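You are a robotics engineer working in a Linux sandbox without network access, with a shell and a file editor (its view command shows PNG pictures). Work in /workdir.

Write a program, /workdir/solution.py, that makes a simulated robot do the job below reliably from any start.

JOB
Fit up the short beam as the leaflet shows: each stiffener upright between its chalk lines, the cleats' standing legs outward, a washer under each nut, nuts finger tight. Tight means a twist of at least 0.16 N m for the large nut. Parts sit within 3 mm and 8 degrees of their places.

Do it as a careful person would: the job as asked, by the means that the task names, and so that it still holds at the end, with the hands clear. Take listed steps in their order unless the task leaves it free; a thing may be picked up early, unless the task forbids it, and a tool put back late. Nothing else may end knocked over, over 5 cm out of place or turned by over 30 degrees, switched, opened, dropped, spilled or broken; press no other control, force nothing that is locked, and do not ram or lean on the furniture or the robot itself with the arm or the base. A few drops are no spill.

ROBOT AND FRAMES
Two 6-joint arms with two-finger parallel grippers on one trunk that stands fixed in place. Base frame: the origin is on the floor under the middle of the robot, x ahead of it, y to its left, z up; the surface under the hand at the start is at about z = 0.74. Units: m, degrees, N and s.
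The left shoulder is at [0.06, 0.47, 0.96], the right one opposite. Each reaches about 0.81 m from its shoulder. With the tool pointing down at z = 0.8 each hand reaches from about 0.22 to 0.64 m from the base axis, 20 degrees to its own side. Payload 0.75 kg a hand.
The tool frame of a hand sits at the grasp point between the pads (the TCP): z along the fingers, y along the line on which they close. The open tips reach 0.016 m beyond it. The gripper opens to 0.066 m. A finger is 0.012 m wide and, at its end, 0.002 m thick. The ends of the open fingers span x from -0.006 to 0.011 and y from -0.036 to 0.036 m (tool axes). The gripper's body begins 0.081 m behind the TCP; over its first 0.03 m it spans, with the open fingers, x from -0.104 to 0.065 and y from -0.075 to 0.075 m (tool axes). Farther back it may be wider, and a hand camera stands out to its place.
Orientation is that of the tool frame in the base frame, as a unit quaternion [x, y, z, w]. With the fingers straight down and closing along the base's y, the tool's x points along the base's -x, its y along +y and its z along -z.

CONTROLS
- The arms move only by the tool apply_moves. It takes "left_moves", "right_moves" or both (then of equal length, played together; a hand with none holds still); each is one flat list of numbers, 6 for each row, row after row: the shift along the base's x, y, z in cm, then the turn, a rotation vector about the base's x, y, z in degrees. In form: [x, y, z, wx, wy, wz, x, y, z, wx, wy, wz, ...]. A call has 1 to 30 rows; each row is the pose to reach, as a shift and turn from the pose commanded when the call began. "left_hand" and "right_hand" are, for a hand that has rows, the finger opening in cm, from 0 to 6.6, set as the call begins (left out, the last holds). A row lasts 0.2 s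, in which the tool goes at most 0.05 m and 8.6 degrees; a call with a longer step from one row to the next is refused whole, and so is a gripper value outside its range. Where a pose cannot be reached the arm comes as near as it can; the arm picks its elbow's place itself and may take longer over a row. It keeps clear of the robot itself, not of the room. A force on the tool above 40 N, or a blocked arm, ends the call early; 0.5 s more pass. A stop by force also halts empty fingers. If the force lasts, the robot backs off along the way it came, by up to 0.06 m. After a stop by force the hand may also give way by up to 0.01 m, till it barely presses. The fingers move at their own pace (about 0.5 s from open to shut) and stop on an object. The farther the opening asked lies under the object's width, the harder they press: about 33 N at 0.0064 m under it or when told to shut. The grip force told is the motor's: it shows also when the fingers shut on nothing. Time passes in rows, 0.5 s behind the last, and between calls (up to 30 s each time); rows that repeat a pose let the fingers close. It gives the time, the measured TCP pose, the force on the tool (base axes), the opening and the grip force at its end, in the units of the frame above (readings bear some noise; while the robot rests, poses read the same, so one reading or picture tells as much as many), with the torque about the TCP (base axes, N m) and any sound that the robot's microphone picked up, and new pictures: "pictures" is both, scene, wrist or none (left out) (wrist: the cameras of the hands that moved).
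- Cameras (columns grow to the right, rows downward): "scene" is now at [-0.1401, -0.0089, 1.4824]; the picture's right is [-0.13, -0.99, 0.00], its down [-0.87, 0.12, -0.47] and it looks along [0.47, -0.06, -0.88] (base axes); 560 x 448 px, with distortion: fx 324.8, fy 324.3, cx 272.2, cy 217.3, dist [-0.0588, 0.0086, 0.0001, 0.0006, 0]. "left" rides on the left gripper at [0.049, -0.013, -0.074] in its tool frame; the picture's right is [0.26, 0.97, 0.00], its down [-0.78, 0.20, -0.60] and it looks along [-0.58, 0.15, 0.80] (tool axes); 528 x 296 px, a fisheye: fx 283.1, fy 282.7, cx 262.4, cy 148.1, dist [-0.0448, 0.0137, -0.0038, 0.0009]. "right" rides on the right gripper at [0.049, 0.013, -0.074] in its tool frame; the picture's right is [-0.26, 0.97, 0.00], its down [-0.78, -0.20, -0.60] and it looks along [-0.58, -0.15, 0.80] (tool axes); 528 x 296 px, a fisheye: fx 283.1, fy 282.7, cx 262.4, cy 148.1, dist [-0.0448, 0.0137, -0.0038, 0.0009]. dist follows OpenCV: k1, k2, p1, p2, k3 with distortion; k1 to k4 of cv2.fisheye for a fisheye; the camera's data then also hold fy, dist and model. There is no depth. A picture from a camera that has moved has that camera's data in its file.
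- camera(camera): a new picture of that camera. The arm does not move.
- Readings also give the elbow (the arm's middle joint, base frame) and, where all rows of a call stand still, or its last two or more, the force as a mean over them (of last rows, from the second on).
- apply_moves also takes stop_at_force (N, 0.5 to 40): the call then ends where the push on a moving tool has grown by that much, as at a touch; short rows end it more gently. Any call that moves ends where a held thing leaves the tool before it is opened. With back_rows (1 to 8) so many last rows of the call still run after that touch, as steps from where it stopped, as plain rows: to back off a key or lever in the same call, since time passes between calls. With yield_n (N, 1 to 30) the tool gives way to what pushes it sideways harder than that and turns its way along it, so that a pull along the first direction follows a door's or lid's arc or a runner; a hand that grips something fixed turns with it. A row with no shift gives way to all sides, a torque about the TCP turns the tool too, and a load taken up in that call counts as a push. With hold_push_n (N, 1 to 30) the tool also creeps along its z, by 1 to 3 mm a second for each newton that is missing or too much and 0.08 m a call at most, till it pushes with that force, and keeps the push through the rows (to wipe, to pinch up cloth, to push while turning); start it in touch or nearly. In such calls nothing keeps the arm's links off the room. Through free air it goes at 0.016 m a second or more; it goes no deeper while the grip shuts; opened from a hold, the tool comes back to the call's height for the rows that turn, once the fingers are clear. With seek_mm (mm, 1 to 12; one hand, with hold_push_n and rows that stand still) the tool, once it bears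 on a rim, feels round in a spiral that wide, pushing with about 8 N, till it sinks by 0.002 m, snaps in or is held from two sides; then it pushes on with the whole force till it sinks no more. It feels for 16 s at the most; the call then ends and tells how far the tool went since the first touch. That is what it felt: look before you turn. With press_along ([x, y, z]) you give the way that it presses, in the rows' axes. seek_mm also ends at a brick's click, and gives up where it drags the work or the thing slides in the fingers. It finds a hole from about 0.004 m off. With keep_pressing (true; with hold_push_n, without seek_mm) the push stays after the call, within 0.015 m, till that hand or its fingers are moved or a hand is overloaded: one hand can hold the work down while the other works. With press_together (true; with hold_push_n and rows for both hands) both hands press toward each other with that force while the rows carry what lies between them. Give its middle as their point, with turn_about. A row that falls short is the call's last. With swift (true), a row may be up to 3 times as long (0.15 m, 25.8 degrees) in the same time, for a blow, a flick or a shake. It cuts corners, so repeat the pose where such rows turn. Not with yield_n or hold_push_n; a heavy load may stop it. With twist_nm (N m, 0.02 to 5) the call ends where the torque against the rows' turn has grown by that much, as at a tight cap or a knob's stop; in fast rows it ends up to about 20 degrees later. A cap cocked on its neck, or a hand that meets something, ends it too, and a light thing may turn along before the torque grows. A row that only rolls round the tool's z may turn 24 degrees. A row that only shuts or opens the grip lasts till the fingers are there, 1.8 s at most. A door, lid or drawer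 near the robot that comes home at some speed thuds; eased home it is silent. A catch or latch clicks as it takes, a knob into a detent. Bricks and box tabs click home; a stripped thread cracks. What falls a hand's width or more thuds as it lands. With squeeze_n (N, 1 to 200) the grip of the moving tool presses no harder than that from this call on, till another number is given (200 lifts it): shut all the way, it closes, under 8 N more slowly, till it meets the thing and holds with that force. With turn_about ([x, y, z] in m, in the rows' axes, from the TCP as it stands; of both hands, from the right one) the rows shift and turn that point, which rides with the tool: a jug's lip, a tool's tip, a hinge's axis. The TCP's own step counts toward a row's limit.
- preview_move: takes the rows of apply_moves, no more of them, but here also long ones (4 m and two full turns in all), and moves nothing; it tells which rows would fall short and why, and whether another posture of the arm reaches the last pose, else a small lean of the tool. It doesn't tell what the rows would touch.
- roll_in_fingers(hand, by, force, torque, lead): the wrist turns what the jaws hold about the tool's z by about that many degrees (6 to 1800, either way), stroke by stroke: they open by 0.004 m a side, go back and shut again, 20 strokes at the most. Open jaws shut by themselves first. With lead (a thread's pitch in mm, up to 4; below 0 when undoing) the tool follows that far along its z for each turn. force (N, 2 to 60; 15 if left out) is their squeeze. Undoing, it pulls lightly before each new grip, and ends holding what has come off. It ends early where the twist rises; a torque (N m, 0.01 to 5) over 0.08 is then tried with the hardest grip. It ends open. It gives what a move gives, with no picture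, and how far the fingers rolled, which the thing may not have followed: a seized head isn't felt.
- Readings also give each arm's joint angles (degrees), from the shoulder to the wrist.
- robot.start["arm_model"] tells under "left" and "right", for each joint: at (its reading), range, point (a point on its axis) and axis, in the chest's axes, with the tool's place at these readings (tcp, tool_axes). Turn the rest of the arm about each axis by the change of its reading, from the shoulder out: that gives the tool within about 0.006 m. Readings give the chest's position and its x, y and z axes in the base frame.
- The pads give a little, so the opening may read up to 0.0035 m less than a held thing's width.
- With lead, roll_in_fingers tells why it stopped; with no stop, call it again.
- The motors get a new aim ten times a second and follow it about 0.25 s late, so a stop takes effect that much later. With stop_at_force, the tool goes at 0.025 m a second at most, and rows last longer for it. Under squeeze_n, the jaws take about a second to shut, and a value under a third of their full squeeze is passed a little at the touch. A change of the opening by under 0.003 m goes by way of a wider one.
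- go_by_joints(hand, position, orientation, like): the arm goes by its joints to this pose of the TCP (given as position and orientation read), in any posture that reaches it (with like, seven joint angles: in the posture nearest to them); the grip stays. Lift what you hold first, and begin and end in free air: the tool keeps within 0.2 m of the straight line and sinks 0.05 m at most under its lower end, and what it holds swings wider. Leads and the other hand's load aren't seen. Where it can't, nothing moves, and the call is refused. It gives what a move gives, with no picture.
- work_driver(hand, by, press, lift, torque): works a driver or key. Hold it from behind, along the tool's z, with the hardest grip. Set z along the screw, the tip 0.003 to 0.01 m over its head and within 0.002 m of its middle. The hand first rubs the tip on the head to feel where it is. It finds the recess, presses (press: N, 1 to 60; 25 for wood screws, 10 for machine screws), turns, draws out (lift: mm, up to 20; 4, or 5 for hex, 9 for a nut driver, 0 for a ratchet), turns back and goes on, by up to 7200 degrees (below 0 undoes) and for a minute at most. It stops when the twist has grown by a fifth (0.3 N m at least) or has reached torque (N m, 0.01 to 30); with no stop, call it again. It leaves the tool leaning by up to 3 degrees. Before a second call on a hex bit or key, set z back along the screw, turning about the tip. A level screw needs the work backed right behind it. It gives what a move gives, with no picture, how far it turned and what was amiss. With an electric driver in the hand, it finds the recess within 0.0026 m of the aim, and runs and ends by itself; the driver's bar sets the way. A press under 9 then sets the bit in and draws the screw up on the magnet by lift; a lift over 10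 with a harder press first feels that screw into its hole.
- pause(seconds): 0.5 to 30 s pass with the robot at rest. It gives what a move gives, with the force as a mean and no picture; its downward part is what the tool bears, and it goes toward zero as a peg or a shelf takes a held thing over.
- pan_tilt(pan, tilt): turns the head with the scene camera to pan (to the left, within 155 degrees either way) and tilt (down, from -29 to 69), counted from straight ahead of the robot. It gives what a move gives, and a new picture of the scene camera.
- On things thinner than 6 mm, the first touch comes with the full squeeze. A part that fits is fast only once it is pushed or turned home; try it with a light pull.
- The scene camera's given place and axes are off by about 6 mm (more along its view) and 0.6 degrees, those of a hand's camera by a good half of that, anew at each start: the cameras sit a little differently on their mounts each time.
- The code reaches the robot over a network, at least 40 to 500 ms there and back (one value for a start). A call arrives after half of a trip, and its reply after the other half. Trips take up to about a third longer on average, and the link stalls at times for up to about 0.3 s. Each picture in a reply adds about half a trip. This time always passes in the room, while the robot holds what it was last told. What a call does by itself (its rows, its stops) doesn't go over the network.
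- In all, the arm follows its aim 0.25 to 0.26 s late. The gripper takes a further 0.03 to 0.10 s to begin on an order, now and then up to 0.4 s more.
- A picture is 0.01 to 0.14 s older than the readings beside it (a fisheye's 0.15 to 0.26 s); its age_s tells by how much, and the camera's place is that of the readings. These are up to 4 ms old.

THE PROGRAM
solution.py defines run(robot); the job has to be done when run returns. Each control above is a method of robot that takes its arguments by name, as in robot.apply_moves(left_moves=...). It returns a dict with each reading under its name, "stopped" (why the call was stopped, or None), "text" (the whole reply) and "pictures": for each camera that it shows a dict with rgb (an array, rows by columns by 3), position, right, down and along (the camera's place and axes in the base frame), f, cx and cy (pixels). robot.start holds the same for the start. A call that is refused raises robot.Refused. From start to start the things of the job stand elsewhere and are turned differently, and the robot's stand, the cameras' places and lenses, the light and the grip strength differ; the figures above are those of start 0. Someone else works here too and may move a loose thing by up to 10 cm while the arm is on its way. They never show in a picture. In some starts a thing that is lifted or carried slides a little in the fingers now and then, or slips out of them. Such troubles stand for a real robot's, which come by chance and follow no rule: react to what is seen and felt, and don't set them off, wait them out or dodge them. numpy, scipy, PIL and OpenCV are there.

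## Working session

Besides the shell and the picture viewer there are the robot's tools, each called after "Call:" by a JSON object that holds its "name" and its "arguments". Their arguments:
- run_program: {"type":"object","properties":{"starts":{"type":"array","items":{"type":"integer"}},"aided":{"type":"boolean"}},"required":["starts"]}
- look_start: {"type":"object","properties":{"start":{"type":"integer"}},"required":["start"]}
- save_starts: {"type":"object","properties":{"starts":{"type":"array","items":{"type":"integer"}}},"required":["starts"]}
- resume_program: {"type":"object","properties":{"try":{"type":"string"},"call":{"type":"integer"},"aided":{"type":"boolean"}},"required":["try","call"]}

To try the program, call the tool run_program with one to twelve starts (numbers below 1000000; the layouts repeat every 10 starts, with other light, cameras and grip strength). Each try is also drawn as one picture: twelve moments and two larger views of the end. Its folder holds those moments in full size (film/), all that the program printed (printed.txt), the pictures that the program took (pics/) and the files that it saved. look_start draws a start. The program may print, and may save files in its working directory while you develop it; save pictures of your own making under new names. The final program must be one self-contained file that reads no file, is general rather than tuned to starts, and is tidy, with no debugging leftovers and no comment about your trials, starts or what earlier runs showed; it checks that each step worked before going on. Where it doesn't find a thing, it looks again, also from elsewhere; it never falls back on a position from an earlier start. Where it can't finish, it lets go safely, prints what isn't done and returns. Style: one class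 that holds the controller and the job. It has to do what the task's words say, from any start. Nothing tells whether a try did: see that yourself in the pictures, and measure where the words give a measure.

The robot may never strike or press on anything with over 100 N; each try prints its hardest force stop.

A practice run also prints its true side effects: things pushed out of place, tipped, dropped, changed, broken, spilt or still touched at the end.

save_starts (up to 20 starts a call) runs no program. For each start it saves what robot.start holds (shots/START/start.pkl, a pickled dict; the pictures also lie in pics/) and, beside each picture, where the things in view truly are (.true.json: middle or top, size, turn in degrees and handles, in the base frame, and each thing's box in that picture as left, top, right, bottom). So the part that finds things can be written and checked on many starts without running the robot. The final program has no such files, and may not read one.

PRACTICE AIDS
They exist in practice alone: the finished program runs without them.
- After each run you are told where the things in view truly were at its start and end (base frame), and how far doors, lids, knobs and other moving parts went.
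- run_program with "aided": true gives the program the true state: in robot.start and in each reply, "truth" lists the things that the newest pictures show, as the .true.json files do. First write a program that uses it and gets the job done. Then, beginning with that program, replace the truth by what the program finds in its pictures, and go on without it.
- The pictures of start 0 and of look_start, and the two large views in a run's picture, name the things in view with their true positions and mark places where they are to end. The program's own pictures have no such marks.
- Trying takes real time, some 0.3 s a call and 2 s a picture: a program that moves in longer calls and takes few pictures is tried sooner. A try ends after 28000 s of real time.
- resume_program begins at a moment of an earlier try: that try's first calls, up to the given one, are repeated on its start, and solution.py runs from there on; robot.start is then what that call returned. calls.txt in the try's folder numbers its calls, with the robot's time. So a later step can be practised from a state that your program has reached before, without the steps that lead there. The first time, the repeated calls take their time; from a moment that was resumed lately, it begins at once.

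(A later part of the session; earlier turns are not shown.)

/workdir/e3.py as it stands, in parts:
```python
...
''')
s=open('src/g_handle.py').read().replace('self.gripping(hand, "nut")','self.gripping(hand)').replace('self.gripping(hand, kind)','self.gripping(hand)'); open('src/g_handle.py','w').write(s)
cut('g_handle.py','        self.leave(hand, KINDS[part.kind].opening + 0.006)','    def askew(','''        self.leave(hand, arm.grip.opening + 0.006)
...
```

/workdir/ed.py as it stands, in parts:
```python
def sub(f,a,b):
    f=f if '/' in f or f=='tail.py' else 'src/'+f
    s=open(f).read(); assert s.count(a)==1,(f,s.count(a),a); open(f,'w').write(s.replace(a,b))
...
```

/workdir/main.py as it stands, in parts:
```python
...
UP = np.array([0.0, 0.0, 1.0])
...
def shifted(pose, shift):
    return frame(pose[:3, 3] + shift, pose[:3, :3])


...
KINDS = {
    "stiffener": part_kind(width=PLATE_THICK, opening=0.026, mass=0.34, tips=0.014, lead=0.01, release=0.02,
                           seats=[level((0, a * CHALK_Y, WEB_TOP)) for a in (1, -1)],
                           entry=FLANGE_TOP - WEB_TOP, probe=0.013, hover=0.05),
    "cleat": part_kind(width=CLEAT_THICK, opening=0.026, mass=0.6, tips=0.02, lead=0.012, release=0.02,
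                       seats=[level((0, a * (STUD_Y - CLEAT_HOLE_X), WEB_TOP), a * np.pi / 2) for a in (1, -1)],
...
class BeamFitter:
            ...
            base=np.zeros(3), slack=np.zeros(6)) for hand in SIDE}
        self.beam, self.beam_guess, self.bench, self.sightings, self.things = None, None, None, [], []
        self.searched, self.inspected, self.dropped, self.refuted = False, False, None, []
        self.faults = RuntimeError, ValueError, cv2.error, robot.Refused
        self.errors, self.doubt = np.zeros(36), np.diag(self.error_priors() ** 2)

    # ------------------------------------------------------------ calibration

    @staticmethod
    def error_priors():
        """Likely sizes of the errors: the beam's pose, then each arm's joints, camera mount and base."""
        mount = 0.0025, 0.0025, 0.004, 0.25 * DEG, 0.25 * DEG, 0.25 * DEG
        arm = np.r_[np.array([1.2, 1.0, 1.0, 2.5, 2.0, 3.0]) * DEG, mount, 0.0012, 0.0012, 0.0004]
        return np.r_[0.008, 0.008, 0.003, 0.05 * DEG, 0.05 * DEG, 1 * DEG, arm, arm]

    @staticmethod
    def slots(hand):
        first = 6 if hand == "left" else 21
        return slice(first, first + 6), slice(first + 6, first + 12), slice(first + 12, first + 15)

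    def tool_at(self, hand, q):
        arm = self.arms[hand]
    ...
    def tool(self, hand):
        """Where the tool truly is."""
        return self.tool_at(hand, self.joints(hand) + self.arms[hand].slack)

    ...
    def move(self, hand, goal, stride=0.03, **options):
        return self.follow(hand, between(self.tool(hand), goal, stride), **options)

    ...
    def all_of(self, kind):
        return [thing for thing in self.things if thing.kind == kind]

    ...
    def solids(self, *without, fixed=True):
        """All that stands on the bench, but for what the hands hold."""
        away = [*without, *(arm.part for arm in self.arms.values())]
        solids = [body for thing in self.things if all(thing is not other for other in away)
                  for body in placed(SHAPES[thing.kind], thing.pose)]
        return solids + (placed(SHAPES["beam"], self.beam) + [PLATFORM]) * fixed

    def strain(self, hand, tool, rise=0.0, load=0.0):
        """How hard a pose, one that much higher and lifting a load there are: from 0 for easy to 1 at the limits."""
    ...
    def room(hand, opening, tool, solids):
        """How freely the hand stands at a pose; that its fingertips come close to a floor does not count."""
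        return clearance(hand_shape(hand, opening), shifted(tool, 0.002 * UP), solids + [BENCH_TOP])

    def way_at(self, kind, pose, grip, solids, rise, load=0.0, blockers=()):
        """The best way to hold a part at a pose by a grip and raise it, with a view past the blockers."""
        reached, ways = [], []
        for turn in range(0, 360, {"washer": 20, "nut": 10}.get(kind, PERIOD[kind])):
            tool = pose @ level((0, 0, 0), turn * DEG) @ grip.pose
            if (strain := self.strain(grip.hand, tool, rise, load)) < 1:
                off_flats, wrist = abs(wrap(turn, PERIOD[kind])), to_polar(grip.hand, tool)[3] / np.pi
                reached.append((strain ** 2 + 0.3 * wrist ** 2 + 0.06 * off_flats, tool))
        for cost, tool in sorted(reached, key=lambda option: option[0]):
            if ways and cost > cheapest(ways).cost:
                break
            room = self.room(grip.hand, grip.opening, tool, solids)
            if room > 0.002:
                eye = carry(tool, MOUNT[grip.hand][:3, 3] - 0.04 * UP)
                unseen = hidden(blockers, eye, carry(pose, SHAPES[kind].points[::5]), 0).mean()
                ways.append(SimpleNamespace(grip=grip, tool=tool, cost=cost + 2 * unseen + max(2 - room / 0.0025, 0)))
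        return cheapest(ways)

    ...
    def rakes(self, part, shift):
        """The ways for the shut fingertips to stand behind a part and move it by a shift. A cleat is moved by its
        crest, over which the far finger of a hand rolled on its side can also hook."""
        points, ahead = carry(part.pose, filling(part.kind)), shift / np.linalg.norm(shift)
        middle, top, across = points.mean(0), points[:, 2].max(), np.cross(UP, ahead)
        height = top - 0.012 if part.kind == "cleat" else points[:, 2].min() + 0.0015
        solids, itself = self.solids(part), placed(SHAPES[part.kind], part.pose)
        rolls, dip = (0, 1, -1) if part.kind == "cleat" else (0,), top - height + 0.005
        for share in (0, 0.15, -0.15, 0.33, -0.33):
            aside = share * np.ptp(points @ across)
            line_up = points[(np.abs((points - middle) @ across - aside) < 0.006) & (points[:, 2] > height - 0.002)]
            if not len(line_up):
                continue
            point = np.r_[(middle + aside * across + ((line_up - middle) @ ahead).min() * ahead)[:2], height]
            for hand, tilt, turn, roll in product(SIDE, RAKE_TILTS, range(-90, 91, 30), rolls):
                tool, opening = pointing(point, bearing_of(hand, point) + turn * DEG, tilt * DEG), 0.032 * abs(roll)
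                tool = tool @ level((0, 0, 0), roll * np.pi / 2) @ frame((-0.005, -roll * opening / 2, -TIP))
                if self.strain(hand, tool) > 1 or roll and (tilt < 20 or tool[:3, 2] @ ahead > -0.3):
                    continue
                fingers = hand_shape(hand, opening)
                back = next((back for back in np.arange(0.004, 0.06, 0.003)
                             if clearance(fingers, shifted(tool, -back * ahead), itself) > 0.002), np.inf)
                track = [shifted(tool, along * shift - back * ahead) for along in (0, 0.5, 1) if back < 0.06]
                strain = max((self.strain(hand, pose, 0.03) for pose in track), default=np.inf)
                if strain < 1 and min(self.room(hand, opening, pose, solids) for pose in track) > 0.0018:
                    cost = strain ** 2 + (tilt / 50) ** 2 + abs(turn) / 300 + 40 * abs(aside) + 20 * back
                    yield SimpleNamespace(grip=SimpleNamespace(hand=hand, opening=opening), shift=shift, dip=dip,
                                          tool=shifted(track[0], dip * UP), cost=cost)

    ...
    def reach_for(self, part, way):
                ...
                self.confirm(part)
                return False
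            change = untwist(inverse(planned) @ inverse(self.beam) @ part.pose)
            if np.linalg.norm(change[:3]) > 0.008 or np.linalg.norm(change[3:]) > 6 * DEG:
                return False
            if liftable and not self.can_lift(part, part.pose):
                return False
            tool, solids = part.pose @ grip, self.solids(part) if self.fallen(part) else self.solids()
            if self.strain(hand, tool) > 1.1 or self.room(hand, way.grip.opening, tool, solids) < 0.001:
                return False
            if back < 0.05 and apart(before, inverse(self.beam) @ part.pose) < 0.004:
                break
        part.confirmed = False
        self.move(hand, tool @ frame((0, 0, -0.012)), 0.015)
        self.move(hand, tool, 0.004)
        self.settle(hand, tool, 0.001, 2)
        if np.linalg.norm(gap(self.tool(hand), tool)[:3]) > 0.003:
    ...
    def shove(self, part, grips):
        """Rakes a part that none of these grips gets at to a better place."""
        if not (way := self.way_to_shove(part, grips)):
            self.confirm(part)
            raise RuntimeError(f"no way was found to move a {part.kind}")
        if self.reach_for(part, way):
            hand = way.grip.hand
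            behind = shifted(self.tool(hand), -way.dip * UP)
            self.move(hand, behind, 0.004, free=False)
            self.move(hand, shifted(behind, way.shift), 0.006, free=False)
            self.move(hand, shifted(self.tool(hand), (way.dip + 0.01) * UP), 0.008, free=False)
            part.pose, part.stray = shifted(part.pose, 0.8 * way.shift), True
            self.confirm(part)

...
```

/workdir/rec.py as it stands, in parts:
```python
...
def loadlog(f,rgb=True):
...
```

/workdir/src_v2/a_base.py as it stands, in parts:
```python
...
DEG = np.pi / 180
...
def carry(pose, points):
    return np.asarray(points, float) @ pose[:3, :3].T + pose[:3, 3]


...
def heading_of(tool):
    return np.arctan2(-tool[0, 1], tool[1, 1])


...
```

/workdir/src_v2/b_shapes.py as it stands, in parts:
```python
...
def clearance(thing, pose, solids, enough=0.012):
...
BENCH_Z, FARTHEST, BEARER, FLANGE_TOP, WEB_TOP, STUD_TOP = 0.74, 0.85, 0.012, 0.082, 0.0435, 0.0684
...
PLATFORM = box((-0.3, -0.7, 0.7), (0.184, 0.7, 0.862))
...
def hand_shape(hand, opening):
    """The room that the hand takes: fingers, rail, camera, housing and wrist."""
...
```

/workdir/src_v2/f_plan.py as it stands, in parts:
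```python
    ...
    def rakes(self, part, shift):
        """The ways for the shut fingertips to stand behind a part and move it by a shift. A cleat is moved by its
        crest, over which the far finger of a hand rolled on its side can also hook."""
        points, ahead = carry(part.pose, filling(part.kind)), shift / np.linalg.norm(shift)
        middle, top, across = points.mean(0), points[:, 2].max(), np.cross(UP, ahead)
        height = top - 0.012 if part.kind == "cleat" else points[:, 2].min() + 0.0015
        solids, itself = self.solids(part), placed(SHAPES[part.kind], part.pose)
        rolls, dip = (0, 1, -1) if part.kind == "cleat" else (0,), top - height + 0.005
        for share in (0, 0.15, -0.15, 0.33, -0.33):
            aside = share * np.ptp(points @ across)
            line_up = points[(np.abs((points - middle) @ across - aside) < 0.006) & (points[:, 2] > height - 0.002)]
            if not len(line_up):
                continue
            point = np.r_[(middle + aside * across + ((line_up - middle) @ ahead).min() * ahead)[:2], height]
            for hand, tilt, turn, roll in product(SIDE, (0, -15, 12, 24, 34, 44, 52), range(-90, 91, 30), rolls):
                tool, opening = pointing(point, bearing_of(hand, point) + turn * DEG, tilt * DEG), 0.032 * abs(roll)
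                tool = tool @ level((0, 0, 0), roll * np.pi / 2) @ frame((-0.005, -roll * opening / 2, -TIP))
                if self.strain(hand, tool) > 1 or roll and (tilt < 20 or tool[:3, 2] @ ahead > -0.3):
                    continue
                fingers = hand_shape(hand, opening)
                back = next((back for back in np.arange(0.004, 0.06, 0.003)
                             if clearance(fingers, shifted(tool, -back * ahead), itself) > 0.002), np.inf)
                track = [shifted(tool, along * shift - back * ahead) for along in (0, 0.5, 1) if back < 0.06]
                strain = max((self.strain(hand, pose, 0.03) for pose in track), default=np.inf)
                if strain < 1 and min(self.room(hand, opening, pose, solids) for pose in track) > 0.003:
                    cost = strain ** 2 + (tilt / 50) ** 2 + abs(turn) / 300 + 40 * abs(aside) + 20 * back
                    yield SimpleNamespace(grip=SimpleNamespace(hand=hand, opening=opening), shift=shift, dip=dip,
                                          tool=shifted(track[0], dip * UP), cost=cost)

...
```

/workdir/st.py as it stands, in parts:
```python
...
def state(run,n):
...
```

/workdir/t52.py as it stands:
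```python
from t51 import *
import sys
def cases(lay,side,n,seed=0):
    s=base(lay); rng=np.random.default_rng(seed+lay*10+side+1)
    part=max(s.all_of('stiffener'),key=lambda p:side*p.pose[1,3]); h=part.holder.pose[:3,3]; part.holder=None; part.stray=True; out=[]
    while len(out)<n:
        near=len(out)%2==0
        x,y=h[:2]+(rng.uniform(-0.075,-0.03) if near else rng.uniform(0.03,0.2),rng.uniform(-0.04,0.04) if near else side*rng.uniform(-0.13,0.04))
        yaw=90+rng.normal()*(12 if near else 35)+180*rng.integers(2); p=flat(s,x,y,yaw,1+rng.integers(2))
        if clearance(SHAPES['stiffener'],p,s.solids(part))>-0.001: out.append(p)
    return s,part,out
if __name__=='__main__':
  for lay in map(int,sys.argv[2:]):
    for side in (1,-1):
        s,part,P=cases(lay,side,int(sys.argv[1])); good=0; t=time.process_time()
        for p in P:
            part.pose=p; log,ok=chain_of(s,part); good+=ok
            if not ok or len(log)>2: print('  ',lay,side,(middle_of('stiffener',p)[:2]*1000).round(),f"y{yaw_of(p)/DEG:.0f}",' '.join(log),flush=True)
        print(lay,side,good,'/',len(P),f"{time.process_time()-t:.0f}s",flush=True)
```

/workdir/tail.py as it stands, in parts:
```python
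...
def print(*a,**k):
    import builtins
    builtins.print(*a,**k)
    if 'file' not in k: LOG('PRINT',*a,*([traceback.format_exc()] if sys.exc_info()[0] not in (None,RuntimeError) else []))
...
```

```bash
cd /workdir && cp clean_v2.py solution.py; cut -c1-220 runs/041_start1015/dev.txt
```

```text
7/300s survey le[ 656 -108] ra[266  64] wa[266 145] wa[266  91] wa[266  37] wa[267 -17] nu[320 -12] nu[ 342 -215] nu[ 219 -212] cl[ 411 -314] cl[565 260]
12/329s arm left True [442.7 -45.2 751.5] [-0.5 -0.  -0.1  2.3  1.4  1.7] [ 0.7 -1.2  3.3] [-0.   0.1  0. ]
18/351s arm right True [440.5 -46.8 751.7] [-1.1 -0.5  0.1  4.4  0.9 -1.5] [-1.2  0.4 -5.3] [ 0.1  0.  -0. ]
20/358s notice stiffener [('stiffener', '[-173.9  339.7  -12.4] y79 L81')]
21/365s  see False nofit [-173.9  339.7  -12.4] y79 L81 moved [0. 0. 0.] beam nofit true [0.254, 0.293] z0.74 y-101 t90
22/368s  see False nofit [-173.9  339.7  -12.4] y79 L81 moved [0. 0. 0.] beam s0.72 q0.55 n39 true [0.254, 0.293] z0.74 y-101 t90
22/368s  CONFIRM stiffener [-173.9  339.7  -12.4] y79 L81 -> True [-172.8  339.8   -8.4] y79 L90 true [0.254, 0.293] z0.74 y-101 t90 9s
23/380s notice stiffener []
24/395s notice stiffener []
26/414s survey le[ 656 -112] ra[266  59] wa[266 140] wa[266  86] wa[266  32] wa[266 -22] nu[320 -17] nu[ 342 -220] nu[ 219 -217] cl[ 411 -319] cl[564 256] ho[296 298] st[268 293] ho[ 296 -393] st[ 296 -393]
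27/424s  see True s0.97 q0.83 n156 [-145.3 -344.7   -9.6] y90 moved [-0.5  1.3 -0.5] beam nofit true [0.3, -0.395] z0.743 y-90 t0
27/424s  CONFIRM stiffener [-144.8 -346.1   -9.1] y90 -> True [-145.3 -344.7   -9.6] y90 true [0.3, -0.395] z0.743 y-90 t0 0s
27/424s STANDUP stiffener 2 [-172.8  339.8   -8.4] y79 L90 true [0.254, 0.293] z0.74 y-101 t90
27/424s SHOVE stiffener [-172.8  339.8   -8.4] y79 L90 (array([ 0., 60.,  0.]), 'left', np.float64(-15.000000000000002))
29/434s  see True nofit [-172.7  340.3   -6.8] y79 L94 moved [0.1 0.5 1.5] beam nofit true [0.254, 0.293] z0.74 y-101 t90
32/438s   contact move err [-1.   0.6  0.8] F [-0.8, 4.0, 10.9] None
33/440s   contact move err [ 1.3 -1.8  1.5] F [1.7, -3.4, -2.0] None
34/442s   contact move err [-0.3  1.1 -0.3] F [1.1, -1.4, -3.3] None
35/446s  see False nofit [-172.7  388.3   -6.8] y79 L94 moved [0. 0. 0.] beam nofit true [0.255, 0.348] z0.74 y-101 t90
36/448s  see False nofit [-172.7  388.3   -6.8] y79 L94 moved [0. 0. 0.] beam s0.68 q0.56 n36 true [0.255, 0.348] z0.74 y-101 t90
36/448s  CONFIRM stiffener [-172.7  388.3   -6.8] y79 L94 -> True [-171.3  395.1   -8.4] y79 L90 true [0.255, 0.348] z0.74 y-101 t90 8s
36/448s STANDUP stiffener 2 [-171.3  395.1   -8.4] y79 L90 true [0.255, 0.348] z0.74 y-101 t90
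36/448s SHOVE stiffener [-171.3  395.1   -8.4] y79 L90 (array([11.8, 58.8,  0. ]), 'left', np.float64(-15.000000000000002))
37/461s  see True nofit [-171.3  394.6   -9.4] y79 L87 moved [ 0.  -0.5 -0.9] beam nofit true [0.255, 0.348] z0.74 y-101 t90
40/465s   contact move err [-1.1  0.9  3.1] F [-1.9, 3.8, 16.7] None
41/468s   contact move err [ 2.1 -3.6  3.2] F [1.7, -3.0, 1.6] None
42/469s   contact move err [ 0.7  1.  -0.5] F [1.1, -0.4, -1.1] None
43/472s  see False nofit [-161.9  441.7   -9.4] y79 L87 moved [0. 0. 0.] beam nofit true [0.265, 0.398] z0.74 y-99 t90
44/475s  see False nofit [-161.9  441.7   -9.4] y79 L87 moved [0. 0. 0.] beam nofit true [0.265, 0.398] z0.74 y-99 t90
44/475s  CONFIRM stiffener [-161.9  441.7   -9.4] y79 L87 -> True [-161.9  445.3   -8.4] y81 L90 true [0.265, 0.398] z0.74 y-99 t90 8s
44/475s STANDUP stiffener 2 [-161.9  445.3   -8.4] y81 L90 true [0.265, 0.398] z0.74 y-99 t90
45/489s  see True nofit [-161.1  441.7   -6.4] y82 L94 moved [ 0.8 -3.7  1.9] beam nofit true [0.265, 0.398] z0.74 y-99 t90
45/489s STANDUP stiffener 2 [-161.1  441.7   -6.4] y82 L94 true [0.265, 0.398] z0.74 y-99 t90
45/489s SHOVE stiffener [-161.1  441.7   -6.4] y82 L94 (array([ 4.4, 29.7,  0. ]), 'left', np.float64(7.016709298534876e-15))
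46/497s  see True nofit [-161.7  446.2   -8.1] y82 L90 moved [-0.6  4.5 -1.6] beam nofit true [0.265, 0.398] z0.74 y-99 t90
47/498s  see True nofit [-161.5  446.4   -7.9] y82 L95 moved [0.2 0.2 0.1] beam nofit true [0.265, 0.398] z0.74 y-99 t90
   !50 stopped in row 5 (left hand): the force on the tool passed its limit at 50 N (the readings are from after the 
50/503s   contact move err [ 1.3  1.7 10.8] F [-0.1, -0.1, 1.4] None
   !51 stopped in row 6 (left hand): the force on the tool passed its limit at 54 N (the readings are from after the 
51/505s   contact move err [ -2.9 -27.6  10.5] F [-1.1, -1.9, 1.8] None
52/507s   contact move err [-0.8  1.4  0.6] F [-0.9, 0.5, -2.6] None
55/512s  see False nofit [-157.9  470.1   -7.9] y82 L95 moved [0. 0. 0.] beam nofit true [0.266, 0.402] z0.74 y-98 t90
56/515s  see False nofit [-157.9  470.1   -7.9] y82 L95 moved [0. 0. 0.] beam nofit true [0.266, 0.402] z0.74 y-98 t90
56/515s  CONFIRM stiffener [-157.9  470.1   -7.9] y82 L95 -> True [-161.1  448.4   -8. ] y82 L90 true [0.266, 0.402] z0.74 y-98 t90 8s
56/515s STANDUP stiffener 2 [-161.1  448.4   -8. ] y82 L90 true [0.266, 0.402] z0.74 y-98 t90
57/528s  see True nofit [-159.3  448.1   -6.8] y82 L93 moved [ 1.8 -0.3  1.2] beam nofit true [0.266, 0.402] z0.74 y-98 t90
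57/528s STANDUP stiffener 2 [-159.3  448.1   -6.8] y82 L93 true [0.266, 0.402] z0.74 y-98 t90
59/538s  see True nofit [-159.8  444.7   -9.4] y82 L90 moved [-0.5 -3.4 -2.6] beam s0.72 q0.57 n80 true [0.266, 0.402] z0.74 y-98 t90
   !64 stopped in row 1 (left hand): the force on the tool passed its limit at 40 N (the readings are from after the 
64/544s  grasp w 0.038 23.5 off [0.4 1.8 0. ]
64/544s HANDOVER left
67/553s  held [ 1.9  0.1 -2.7] [-0.   0.2 -0. ]  beam s0.95 q0.82 n109 at [-116.3   44.3  169.6] y20 L55 lean55.0 true [0.333, -0.02] z0.918 y20 t55
70/560s   contact move err [ 0.3 -0.8 -0.9] F [-4.1, -3.6, 0.6] None
75/570s PUTASIDE right
   !76 stopped in row 21 (right hand): the held thing left the tool; the commanded pose is now the measured one
PRINT Trouble: the right arm's move ended early: stopped in row 21 (right hand): the held thing left the tool; the commanded pose is now the measured one
81/583s notice stiffener []
83/606s survey le[ 657 -112] ra[266  59] wa[266 140] wa[266  86] wa[266  32] wa[267 -22] nu[320 -16] nu[ 342 -220] nu[ 220 -217] cl[ 412 -319] cl[564 256] ho[296 298] ho[ 296 -392] st[ 296 -392] st[ 318 -151]
84/621s  see False nofit [-123.  -103.4   -8. ] y91 L90 moved [0. 0. 0.] beam s0.88 q0.75 n221 true [0.301, -0.152] z0.74 y93 t0
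85/625s  see False nofit [-123.  -103.4   -8. ] y91 L90 moved [0. 0. 0.] beam s0.84 q0.64 n273 true [0.301, -0.152] z0.74 y93 t0
85/625s  CONFIRM stiffener [-123.  -103.4   -8. ] y91 L90 -> True [-144.7 -101.7  -11.9] y93 true [0.301, -0.152] z0.74 y93 t0 9s
85/625s PLAN stiffener [-144.7 -101.7  -11.9] y93 -> 0 seat right c0.7 t20 h93>0 0s
86/638s  see True nofit [-143.7 -103.2  -12.3] y93 moved [ 0.9 -1.5 -0.4] beam s0.65 q0.49 n61 true [0.301, -0.152] z0.74 y93 t0
90/644s  grasp w 0.0076 24.0 off [ 0.  1. -0.]
91/649s  held [ 0.3 -0.1 -0. ] [ 0.   0.5 -0. ]  beam s0.99 q0.88 n225 at [  0.1  45.1 102.1] y18 lean0.5 true [0.445, -0.005] z0.853 y18 t1
92/651s  held [ 0.1 -0.   0.1] [-0.   0.2  0.1]  beam s1.00 q0.90 n216 at [-0.4 44.7 88.1] y18 lean0.6 true [0.444, -0.006] z0.84 y18 t1
97/657s   contact move err [ 1.3 -0.1  1.3] F [0.9, 0.6, -1.4] [ 1.3 44.9 70.3] y18
98/659s   contact move err [ 0.9 -0.4  0.6] F [-0.1, 0.6, -2.1] [ 1.  44.5 48.1] y18
99/660s   contact move err [0.3 0.6 3. ] F [-0.3, 0.6, 1.2] [ 0.3 45.6 43.5] y18
101/664s   contact move err [-0.1  1.3  0.7] F [-0.2, 1.4, 1.4] [ 0.6 46.6 43.2] y0
102/665s   contact move err [-0.8 -0.3 -1.9] F [-1.9, -5.7, -3.9] [-0.3 44.5 45.6] y-0
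103/666s   contact move err [0.1 0.7 0.8] F [0.6, 1.2, 3.5] [ 0.7 45.9 43.3] y0
106/670s  seated True [-0.1 46.  43.9] y0 lean0.0 beam s0.93 q0.79 n263 true [0.445, -0.004] z0.795 y0 t0
106/670s PLAN stiffener [-145.3 -344.7   -9.6] y90 -> 1 seat right c1.0 t-0 h90>0 0s
107/676s  see True s0.93 q0.74 n167 [-143.  -340.8   -9.5] y90 moved [2.3 3.9 0.1] beam nofit true [0.3, -0.395] z0.743 y-90 t0
108/677s  see True s0.93 q0.74 n159 [-143.1 -340.8   -9. ] y90 moved [-0.1 -0.   0.5] beam nofit true [0.3, -0.395] z0.743 y-90 t0
111/682s  grasp w 0.0077 23.7 off [0.4 0.2 0.1]
112/687s  held [-0.  -0.1  0.2] [ 0.5 -0.1  0.1]  beam s0.99 q0.88 n201 at [ -0.4 -45.4 100.2] y18 lean0.8 true [0.44, -0.097] z0.851 y-162 t0
113/688s  held [ 0.1  0.  -0.1] [-0.   0.2  0. ]  beam s0.97 q0.85 n189 at [ -0.2 -44.5  88.8] y18 lean0.2 true [0.44, -0.096] z0.839 y-162 t1
116/692s   contact move err [1.6 0.2 2.9] F [2.4, 2.5, -0.1] [  1.9 -44.8  71.9] y18
117/694s   contact move err [ 2.3 -0.   2.3] F [2.6, 1.4, -0.7] [  2.7 -44.9  49.8] y18
118/695s   contact move err [2.1 0.2 4.8] F [0.5, -0.7, 5.6] [  2.4 -44.6  45.3] y18
120/699s   contact move err [1.1 1.  2.7] F [-5.9, -5.8, -0.7] [  6.1 -43.9  45.2] y-0
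123/703s  seated False [  0.  -42.8  45. ] y-1 lean0.0 beam s0.97 q0.87 n200 true [0.445, -0.094] z0.795 y-180 t0
PRINT Trouble: the stiffener is not on its seat
123/703s PLAN stiffener [  0.  -42.8  45. ] y-1 -> 1 seat right c0.1 t0 h-0>0 0s
124/706s  see True s0.73 q0.53 n120 [ -0.1 -43.4  45.3] y-0 moved [-0.1 -0.6  0.3] beam s0.90 q0.81 n214 true [0.445, -0.094] z0.795 y-180 t0
127/710s  grasp w 0.0081 24.0 off [-0.4 -1.1 -0.2]
128/711s   contact move err [-0.5  0.6 -0.9] F [5.4, 6.6, -3.8] [ -0.4 -45.9  46.6] y0
129/712s   contact move err [-0.2  0.6  2.8] F [-1.2, -1.8, 8.2] [ -0.1 -45.9  45.3] y0
132/716s  seated True [  0.  -46.   44.6] y0 lean0.0 beam s0.98 q0.87 n191 true [0.446, -0.096] z0.795 y-180 t0
133/720s  seated True [  0.7 -45.9  43. ] y0 lean0.0 beam s0.95 q0.82 n308 true [0.446, -0.096] z0.795 y-180 t0
134/722s  seated True [ 0.7 45.5 44.4] y1 lean0.0 beam s0.97 q0.83 n320 true [0.445, -0.004] z0.795 y0 t0
PRINT The beam is fitted up.
135/728s END {'stiffener': 0, 'cleat': 0, 'washer': 0, 'nut': 0} cpu 135
```

View /workdir/runs/041_start1015/film.png

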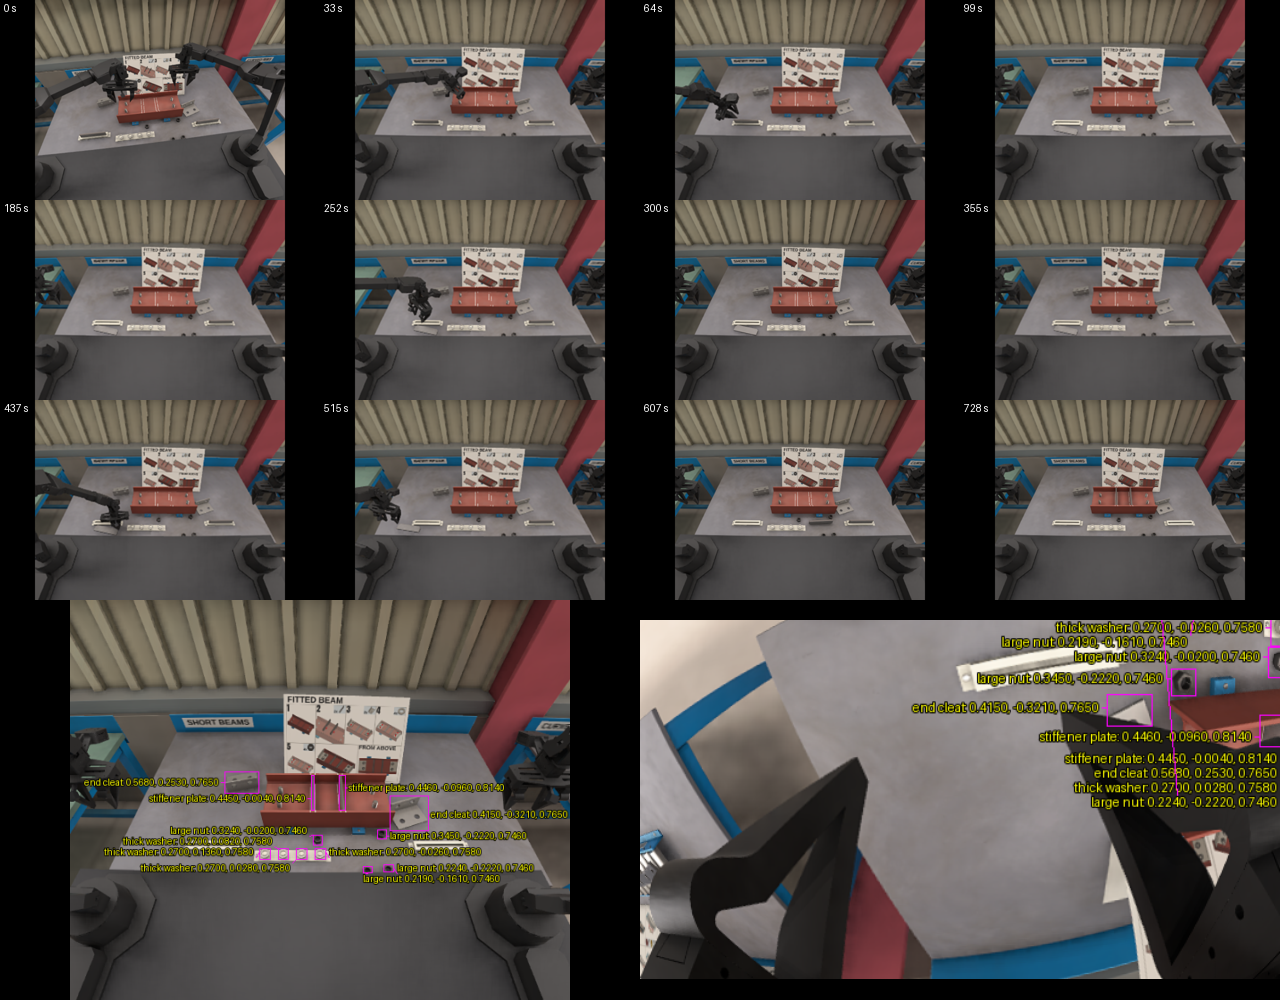

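```bash
cd /workdir && grep -n "PLATFORM\|BENCH_TOP" src/a_base.py src/b_shapes.py | head; cat st.py; cat > t54.py <<'E'
from lk import *
from st import state
s=state('041_start1015',45); L=loadlog('runs/041_start1015/log.pkl')
for n in (31,32,33,39,40,41,48,49,50,51,52,61,62,63,64):
    name,kw,r=L[n]; s.reply=r; t=s.tool('left'); h=hand_shape('left',round(r['left_grip_width'],3))
    print(n,name,len(kw.get('left_moves',[]))//6,t[:3,3]*1000,'tip',(carry(t,h.points)[:,2].min()-(s.beam[2,3]-BEARER))*1000,'plat',clearance(h,t,[PLATFORM],0.05)*1000,'solids',clearance(h,t,s.solids(*s.all_of('stiffener')),0.05)*1000,f"h{heading_of(t)/DEG:.0f}",r['left_force'],r['left_joint angles'],(r['stopped'] or '')[:250])
E
OMP_NUM_THREADS=1 python3 t54.py
```

```text
src/b_shapes.py:197:PLATFORM = box((-0.3, -0.7, 0.7), (0.184, 0.7, 0.862))
src/b_shapes.py:198:BENCH_TOP = box((0, -1, 0.6), (1, 1, BENCH_Z - 0.005))
import pickle,sys
from main import *
np.set_printoptions(precision=1,suppress=True,linewidth=220)
def state(run,n):
    f=open(f'runs/{run}/states.pkl','rb'); last=None
    while True:
        try: k,s=pickle.load(f)
        except EOFError: break
        if k<=n: last=s
    b=BeamFitter.__new__(BeamFitter); vars(b).update(last)
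    for t in b.things: vars(t).setdefault('stray',False); vars(t).setdefault('confirmed',False)
    vars(b).setdefault('refuted',[])
    for a in b.arms.values(): vars(a).setdefault('base',np.zeros(3))
    if len(b.errors)==30:
        b.errors=np.r_[b.errors[:18],0,0,0,b.errors[18:],0,0,0]; b.sightings=[(h,q,a,c) for h,q,t,a,c in b.sightings]; b.calibrate()
    return b
31 apply_moves 4 [256.4 217.6 767.5] tip 11.13424062034818 plat 24.72344287558739 solids 13.880134530742216 h7 [0.5, -1.4, 1.6] [45.2, 22.9, 0.0, 123.6, 17.7, 39.3, 42.2] 
32 apply_moves 3 [255.3 218.2 756.8] tip 0.3487058166206092 plat 24.07487813616055 solids 10.857182498614282 h7 [-0.8, 4.0, 10.9] [45.2, 24.8, 0.0, 123.6, 18.3, 37.8, 41.4] 
33 apply_moves 11 [257.8 275.8 757.5] tip 1.0911424090772615 plat 25.77945296554071 solids 9.733634332856788 h7 [1.7, -3.4, -2.0] [37.3, 20.6, 0.0, 132.2, 18.1, 34.0, 33.1] 
39 apply_moves 6 [244.2 267.8 765.1] tip 8.534807682892387 plat 16.671189029066557 solids 16.671189029066557 h-17 [1.3, -0.2, 2.5] [41.5, 23.2, 0.0, 126.0, 12.4, 46.4, 19.3] 
40 apply_moves 3 [243.2 268.8 756.6] tip 0.05036504986155599 plat 16.036779861642565 solids 16.036779861642565 h-17 [-1.9, 3.8, 16.7] [41.5, 24.7, 0.0, 126.0, 12.6, 45.2, 18.8] 
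41 apply_moves 11 [258.1 323.  756.8] tip 0.20204743011331683 plat 29.917560283224038 solids 7.283550014598017 h-17 [1.7, -3.0, 1.6] [31.9, 22.1, 0.0, 131.4, 9.4, 42.2, 11.6] 
48 apply_moves 4 [256.9 311.7 777. ] tip 21.35228595843408 plat 2.0143968883097885 solids 2.0143968883097885 h-36 [0.7, 0.1, 3.3] [40.9, 11.2, 0.0, 141.6, -5.3, 27.0, 14.1] 
49 apply_moves 5 [256.7 313.  764.7] tip 9.03808800087591 plat 2.0207894980041052 solids 2.0207894980041052 h-36 [1.0, -0.4, 1.5] [40.6, 13.9, 0.0, 141.7, -5.8, 24.3, 14.6] 
50 apply_moves 5 [258.  314.8 757. ] tip 1.339549264147366 plat 3.057030917440362 solids 3.057030917440362 h-35 [-0.1, -0.1, 1.4] [40.3, 15.6, 0.0, 141.8, -6.8, 22.6, 15.6] stopped in row 5 (left hand): the force on the tool passed its limit at 50 N (the readings are from after the stop); the commanded pose is now the measured one
51 apply_moves 7 [258.2 315.1 756.7] tip 0.847419011855588 plat 2.3182579857833616 solids 2.3182579857833616 h-36 [-1.1, -1.9, 1.8] [39.8, 15.1, 0.0, 142.9, -6.4, 20.4, 14.3] stopped in row 6 (left hand): the force on the tool passed its limit at 54 N (the readings are from after the stop); the commanded pose is now the measured one
52 apply_moves 6 [257.5 316.5 785.7] tip 30.04254324101019 plat 4.222013700744598 solids 4.222013700744598 h-36 [-0.9, 0.5, -2.6] [39.9, 8.9, 0.0, 142.1, -4.7, 28.5, 12.6] 
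61 apply_moves 4 [266. 416. 759.] tip 0.29988320494822585 plat 9.026903514484125 solids 7.212086697240938 h-98 [-4.2, 5.9, 16.8] [-8.4, 16.6, 0.0, 148.9, 52.6, 30.5, -151.1] 
62 apply_moves 3 [265.9 416.2 758.9] tip 0.08318312073307688 plat 8.647085248120302 solids 7.4018011884272035 h-98 [-2.3, 8.6, 25.7] [-8.6, 16.6, 0.0, 149.0, 53.1, 30.4, -151.8] 
63 apply_moves 3 [266.  416.2 759. ] tip 0.22953587539598086 plat 8.869660074931286 solids 7.332586393852203 h-98 [-4.8, 6.8, 20.8] [-8.5, 16.6, 0.0, 148.9, 52.9, 30.5, -151.6] 
64 apply_moves 1 [264.6 415.5 759.1] tip 0.44308501894707586 plat 7.979774184071253 solids 7.563037729973187 h-98 [-1.8, 1.1, 7.9] [-8.4, 16.7, 0.0, 148.9, 52.5, 30.8, -151.4] stopped in row 1 (left hand): the force on the tool passed its limit at 40 N (the readings are from after the stop); the commanded pose is now the measured one
```

```bash
cd /workdir && sed -n 195,362p src/b_shapes.py
```

```text
          "nut": 60}
CHANNEL = shape(solids=[box((-0.085, -0.21, WEB_TOP), (0.085, 0.21, 0.3))])
PLATFORM = box((-0.3, -0.7, 0.7), (0.184, 0.7, 0.862))
BENCH_TOP = box((0, -1, 0.6), (1, 1, BENCH_Z - 0.005))

# How a part can come to rest: upright first. A cleat may also lie on its back, or stand like a tent.
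RESTS = {"stiffener": [rot_x(angle * DEG) for angle in (0, 90, -90)], "washer": [np.eye(3)],
         "cleat": [rot_y(angle * DEG) for angle in (0, 90, 212.5)], "nut": [rot_y(angle * DEG) for angle in (0, 90)]}


def rest_of(kind, pose):
    """The number of the rest to which a pose is nearest."""
    return int(np.argmax([rest[2] @ pose[2, :3] for rest in RESTS[kind]]))


def lies_evenly(kind, pose, within):
    return max(rest[2] @ pose[2, :3] for rest in RESTS[kind]) > np.cos(within)


@lru_cache
def filling(kind):
    """Points all through a part."""
    points = []
    for body in SHAPES[kind].solids:
        counts = np.maximum(((body.high - body.low) / 0.007).astype(int) + 1, 2)
        grid = np.array(list(product(*map(np.linspace, body.low, body.high, counts))))
        points += [body.corners, grid[depth_in(body, grid) > -0.0001]]
    return np.vstack(points)


def middle_of(kind, pose):
    return carry(pose, filling(kind).mean(0))


def middles_apart(kind, pose, other):
    return np.linalg.norm(middle_of(kind, pose) - middle_of(kind, other))


def part_kind(width, opening, mass, tips, lead, seats=(), release=0.0, entry=0.0, probe=0.0, hover=0.05):
    """The fingertips reach down to tips, and lead ahead of the middle when tilted. Seats are in the beam's frame.
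    Coming down, the part first meets the beam at entry over its seat, and is surely in after a further probe."""
    return SimpleNamespace(**locals())


STUDS = [(a * STUD_X, b * STUD_Y) for b in (1, -1) for a in (1, -1)]
WASHER_Z, NUT_Z = WEB_TOP + CLEAT_THICK, WEB_TOP + CLEAT_THICK + WASHER_THICK
STEPS = "stiffener", "cleat", "washer", "nut"
KINDS = {
    "stiffener": part_kind(width=PLATE_THICK, opening=0.026, mass=0.34, tips=0.014, lead=0.01, release=0.02,
                           seats=[level((0, a * CHALK_Y, WEB_TOP)) for a in (1, -1)],
                           entry=FLANGE_TOP - WEB_TOP, probe=0.013, hover=0.05),
    "cleat": part_kind(width=CLEAT_THICK, opening=0.026, mass=0.6, tips=0.02, lead=0.012, release=0.02,
                       seats=[level((0, a * (STUD_Y - CLEAT_HOLE_X), WEB_TOP), a * np.pi / 2) for a in (1, -1)],
                       entry=STUD_TOP - WEB_TOP, probe=0.01, hover=0.048),
    "washer": part_kind(width=2 * WASHER_RADIUS, opening=0.04, mass=0.0, tips=-0.004, lead=0.008, release=0.034,
                        seats=[level((x, y, WASHER_Z)) for x, y in STUDS],
                        entry=STUD_TOP - WASHER_Z, probe=0.009, hover=0.035),
    "nut": part_kind(width=NUT_FLATS, opening=0.036, mass=0.0, tips=0.0035, lead=0.007, release=0.032,
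                     seats=[level((x, y, NUT_Z)) for x, y in STUDS], entry=STUD_TOP - NUT_Z, probe=0.003, hover=0.032)}


def grip_pose(kind, tilt, tips, along=0.0, turn=0):
    """The tool's pose in the frame of a part that it holds."""
    lean, heading = np.sin(tilt * DEG), (turn + 90 * (kind in ("cleat", "nut"))) * DEG
    height = tips + max(0.011 * lean, -0.006 * lean)
    middle = np.array([CLEAT_BACK - CLEAT_THICK / 2 if kind == "cleat" else 0, 0, height])
    middle += along * rot_z(heading - wrap(turn * DEG, np.pi) * (kind == "cleat"))[:, 0]
    tool = pointing(middle, heading, tilt * DEG)
    return shifted(tool, rot_z(heading)[:, 0] * KINDS[kind].lead * lean - TIP * tool[:3, 2])


def grips_for(kind, on_floor=False, dragging=False):
    """The grips worth trying on a kind of part. One that only drags it may be off centre and askew."""
    facts, tilts = KINDS[kind], (0, 10, -10, 20, -20, 25, 30, 33, 36, 40, 43, 46, 50)
    offsets, turns = {"stiffener": ((0, -0.01, -0.02), (0,)), "cleat": ((0, -0.008), (0, 180))}.get(kind, ((0,), (0,)))
    shallow = kind == "washer" and on_floor
    if shallow:
        offsets = (0.003,)
    elif dragging:
        tilts = (0, -15, 15, 25, 35, 45)
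        offsets, turns = {"stiffener": ((0, -0.03, 0.03), (0,)), "nut": ((0, -0.003, -0.005), (0,)),
                          "cleat": ((0, -0.025, 0.025, -0.042, 0.042), (0, 180, 25, -25, 155, 205))}[kind]
    grips = []
    for hand, tilt, along, turn in product(SIDE, tilts, offsets, turns):
        tips = 0.0005 if shallow else facts.tips + 0.006 * (kind == "stiffener" and tilt > 42)
        off_centre = (along / 0.0055) ** 2 if kind == "nut" else abs(along) * (15 if dragging else 60)
        cost = (tilt / 40) ** 2 * (1 + 2 * shallow) + off_centre + (turn % 180 > 0)
        grips.append(SimpleNamespace(hand=hand, cost=cost, pose=grip_pose(kind, tilt, tips, along, turn),
                                     width=facts.width, opening=facts.opening + 0.012 * (turn % 180 > 0)))
    return grips


def rescue_grips(kind, rest):
    """Grips on a part that has fallen over, and the attitudes from which it then tips to a better rest.
    A stiffener is taken by its long edges, a cleat on its back by its toe, and one like a tent by its holes."""
    if kind == "stiffener":
        tips, axes, width, opening = (-0.012, 0.001 - PLATE_THICK / 2, PLATE_TALL / 2), rot_x(-np.pi / 2), 0.038, 0.052
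        tilts, leans = (0, 12, -12, 25, 35), ()
    elif kind == "nut":
        tips, axes, width, opening = (0.008, 0, NUT_TALL / 2), rot_y(-np.pi / 2), NUT_FLATS, 0.038
        tilts, leans = (0, 20, -20), (35, 145, 45, 135)
    elif rest == 1:
        tips, axes, width, opening = (-0.006, 0, CLEAT_THICK / 2), rot_y(-np.pi / 2) @ rot_z(np.pi / 2), 0.006, 0.03
        tilts, leans = (0, 20, -20, 35, 45), (35, 44, 52)
    else:
        tips, axes, width, opening = (CLEAT_HOLE_X, 0, 0.007), rot_y(np.pi), 0.038, 0.051
        tilts, leans = (0, 10, -10), (124, 131, 138)
    grips = []
    for hand, tilt, turn in product(SIDE, tilts, (0, np.pi)):
        pose = frame(tips, axes) @ pointing(0.005 * abs(np.sin(tilt * DEG)) * UP, turn, tilt * DEG)
        grips.append(SimpleNamespace(hand=hand, cost=(tilt / 30) ** 2, width=width, opening=opening,
                                     pose=pose @ frame((-0.0045, 0, -TIP))))
    return grips, [rot_y(lean * DEG) for lean in leans]


def on_nut(way, point, turn):
    """The tool's pose on a nut at a point. Beyond the way's plain turns it rolls about its own z instead."""
    grip, plain = way.grip.pose, np.clip(turn, *way.turns)
    middle = frame(carry(inverse(grip), NUT_TALL / 2 * UP))
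    return level(point, plain) @ grip @ middle @ level((0, 0, 0), (turn - plain) / grip[2, 2]) @ inverse(middle)


def screwed(pose, turn):
    """A nut's pose after a clockwise turn on its stud."""
    return level(pose[:3, 3] - PITCH * turn / (2 * np.pi) * UP, yaw_of(pose) - turn)


# The hand in the tool frame; a finger's y counts outward from the jaw's face.
TIP = 0.016


def on_finger(points, side, opening):
    return np.array([(x, side * (opening / 2 + y), z) for x, y, z in points])


@lru_cache(maxsize=64)
def finger_shape(opening):
    """The fingers as the hand's camera sees them."""
    far_edge = [(-0.0009, 0.0001, 0.014), (-0.0103, 0.0027, -0.012), (-0.0204, 0.0055, -0.04)]
    back_edge = [(0.01, 0.003, 0.014), (0.0125, 0.0087, 0.001), (0.0151, 0.0144, -0.012), (0.0184, 0.021, -0.028)]
    tip_edge = [(0.0104, 0, 0.0162), (-0.0001, -0.0001, 0.016)]
    window_edge = [(0.0037, 0.00185, -0.0026), (0.0115, 0.0061, -0.0435)]
    blade = tip_edge + far_edge + back_edge + [(0.0104, 0.002, TIP), (0, 0.002, TIP), (-0.0103, 0.0144, -0.012),
                                               (0.021, 0.0257, -0.04), (0.0204, 0.0055, -0.038),
                                               (-0.0204, 0.0257, -0.04)]
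    heel = [(x, y, z) for x, z in ((0.021, -0.039), (0.031, -0.048), (0.033, -0.056), (0.028, -0.068),
                                   (-0.029, -0.068), (-0.0204, -0.039)) for y in (0.0055, 0.031)]
    edges, bodies = [], []
    for side in (-1, 1):
        edges += [path(on_finger(tip_edge, side, opening), step=0.0013, weight=2)]
        edges += [path(on_finger(points, side, opening), step=0.002) for points in (far_edge, back_edge, window_edge)]
        bodies += [wire(hull(on_finger(points, side, opening)), 0.005) for points in (blade, heel)]
    return shape(edges), bodies


@lru_cache(maxsize=64)
def hand_shape(hand, opening):
    """The room that the hand takes: fingers, rail, camera, housing and wrist."""
    outline = ((-0.006, TIP, 0, 0.002), (0.011, TIP, 0, 0.002), (-0.022, -0.04, 0.004, 0.026),
               (0.032, -0.049, 0.005, 0.028), (-0.025, -0.08, 0.005, 0.03), (0.028, -0.08, 0.005, 0.03))
    finger = [(x, y, z) for x, z, *sides in outline for y in sides]
    camera = [(x, MOUNT[hand][1, 3] * 1.15 + y, z) for y in (-0.01, 0.01)
              for x, z in ((0.02, -0.085), (0.053, -0.071), (0.066, -0.082), (0.06, -0.097), (0.02, -0.105))]
    solids = [hull(on_finger(finger, side, opening)) for side in (-1, 1)]
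    solids += [hull(camera), box((-0.024, -0.075, -0.11), (0.024, 0.075, -0.078)),
               box((-0.104, -0.035, -0.135), (-0.02, 0.035, -0.095)),
               box((-0.035, -0.035, -0.23), (0.035, 0.035, -0.1))]
    return shape(solids=solids, step=0.007)
```

```bash
cd /workdir && python3 - <<'E'
from ed import *
f='src/f_plan.py'
sub(f,"for pose in track) > 0.0018:","for pose in track) > 0.003:")
sub(f,'''    def way_at(self,''','''    @staticmethod
    def kept_above(hand, opening, tool, height):
        """The pose raised, if need be, till all of the hand is above a height."""
        return shifted(tool, max(height - carry(tool, hand_shape(hand, opening).points)[:, 2].min(), 0) * UP)

    def way_at(self,''')
sub(f,'''        height = top - 0.012 if part.kind == "cleat" else points[:, 2].min() + 0.0015
''','''        lowest = max(points[:, 2].min(), self.beam[2, 3] - BEARER) + 0.0015
        height = top - 0.012 if part.kind == "cleat" else lowest
''')
sub(f,'''                fingers = hand_shape(hand, opening)
''','''                fingers, tool = hand_shape(hand, opening), self.kept_above(hand, opening, tool, lowest)
''')
sub(f,"tool=shifted(track[0], dip * UP), cost=cost)","lowest=lowest, tool=shifted(track[0], dip * UP), cost=cost)")
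g='src/g_handle.py'
sub(g,'''            behind = shifted(self.tool(hand), -way.dip * UP)
            self.move(hand, behind, 0.004, free=False)
            self.move(hand, shifted(behind, way.shift), 0.006, free=False)
''','''            behind = self.kept_above(hand, way.grip.opening, shifted(self.tool(hand), -way.dip * UP), way.lowest)
            if "force" not in (self.move(hand, behind, 0.004, free=False) or ""):
                self.move(hand, shifted(behind, way.shift), 0.006, free=False)
''')
sub(g,'''            if self.strain(hand, tool) > 1.1 or self.room(''','''            if part.stray and KINDS[part.kind].mass:
                tool = self.kept_above(hand, way.grip.opening, tool, self.beam[2, 3] - BEARER + 0.0005)
            if self.strain(hand, tool) > 1.1 or self.room(''')
E
./mk.sh x5.py; awk 'length>120' main.py; (OMP_NUM_THREADS=1 timeout 200 python3 t52.py 12 5 > mc_a.txt 2>&1 &); OMP_NUM_THREADS=1 timeout 200 python3 t52.py 8 0 1; sleep 5; cat mc_a.txt
```

```text
   0 1 [234. 277.] y85 shove[ 0. 60.] l t-15 h3 shove[ 0. 60.] l t-15 h-21 shove[ 0. 60.] l t-15 h-42 shove[34.4 49.2] l t-30 h-2 TAKE
   0 1 [249. 314.] y87 shove[ 0. 60.] l t-15 h-20 shove[ 0. 60.] l t-15 h-43 shove[ 0. 60.] l t-15 h-32 shove[30.  0.] l t-30 h2 TAKE
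   0 1 [240. 298.] y-100 shove[ 0. 60.] l t-15 h-24 shove[ 0. 60.] l t-15 h-47 shove[ 0. 60.] l t-15 h-37 shove[29.6 -5. ] l t-30 h-2 TAKE
   0 1 [241. 276.] y93 shove[ 0. 60.] l t-15 h4 shove[ 0. 60.] l t-15 h-49 shove[ 0. 60.] l t-15 h-41 shove[27.6 53.3] l t-30 h-25 TAKE
0 1 8 / 8 17s
   0 -1 [ 254. -417.] y98 shove[  0. -60.] r t-15 h3 shove[  4.  -29.7] r t-15 h21 TAKE
   0 -1 [ 250. -364.] y-97 shove[  0. -60.] r t-15 h72 shove[  0. -60.] r t-15 h33 shove[  0. -60.] r t-15 h20 shove[  0. -60.] r t-15 h5 shove[59.5 -7.8] r t-30 h-32 TAKE
   0 -1 [ 248. -368.] y-81 shove[  0. -60.] r t-15 h-17 shove[  0. -60.] r t-15 h33 shove[  0. -60.] r t-15 h20 shove[ 38.1 -46.4] r t-30 h-8 TAKE
   0 -1 [ 230. -372.] y94 shove[  0. -60.] r t-15 h15 shove[  0. -60.] r t-15 h34 shove[ 33.8 -49.6] r t-30 h-10 TAKE
0 -1 8 / 8 12s
1 1 8 / 8 12s
1 -1 8 / 8 2s
   5 1 [249. 302.] y-91 shove[ 0. 60.] l t-15 h8 shove[ 0. 60.] l t-15 h-45 shove[ 0. 60.] l t-15 h-35 shove[52.4 29.3] l t-30 h-6 TAKE
   5 1 [232. 332.] y86 shove[ 0. 60.] l t-15 h-21 shove[ 0. 60.] l t-15 h-12 shove[33.5 49.8] l t-30 h-2 TAKE-nomeet
   5 1 [244. 325.] y86 shove[ 0. 60.] l t-15 h-50 shove[ 0. 60.] l t-15 h-42 shove[33.9 49.5] l t-30 h4 TAKE
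   5 1 [240. 270.] y92 shove[ 0. 60.] l t-15 h3 shove[ 0. 60.] l t-15 h-21 shove[ 0. 60.] l t-15 h-42 shove[28.3 52.9] l t-30 h-27 TAKE
   5 1 [237. 297.] y90 shove[ 0. 60.] l t-15 h6 shove[ 0. 60.] l t-15 h-17 shove[ 0. 60.] l t-15 h-38 shove[51.7 30.4] l t-30 h-8 TAKE
   5 1 [246. 307.] y-96 shove[ 0. 60.] l t-15 h8 shove[ 0. 60.] l t-15 h-44 shove[ 0. 60.] l t-15 h-34 shove[54.7 24.7] l t-30 h-3 TAKE
   5 1 [473. 262.] y126 TAKE-nomeet
5 1 10 / 12 23s
   5 -1 [ 229. -382.] y-84 shove[  0. -60.] r t-15 h14 shove[  0. -60.] r t-15 h32 shove[  6.7 -59.6] r t-15 h-12 shove[ 35.6 -48.3] r t-30 h-5 TAKE
   5 -1 [ 243. -404.] y97 shove[  0. -60.] r t-15 h7 shove[  0. -60.] r t-15 h25 shove[  0. -60.] r t-15 h10 shove[ 55.1 -23.7] r t-30 h-28 TAKE
   5 -1 [ 226. -389.] y75 shove[ 0. 60.] r t-15 h2 shove[15.3 58. ] r t-30 h-6 shove[ 7.6 29. ] r t-15 h-24 shove[21.1 21.3] r t-30 h-14 TAKE
   5 -1 [ 222. -413.] y-101 shove[  0. -60.] r t-15 h-21 shove[  0. -60.] r t-15 h-5 shove[ 19.2 -56.8] r t-30 h-3 shove[ 58.8 -11.8] r t-30 h-1 TAKE
   5 -1 [ 484. -312.] y107 shove[  0. -30.] r t-30 h-65 shove[28.6  8.9] r t0 h11 TAKE
```

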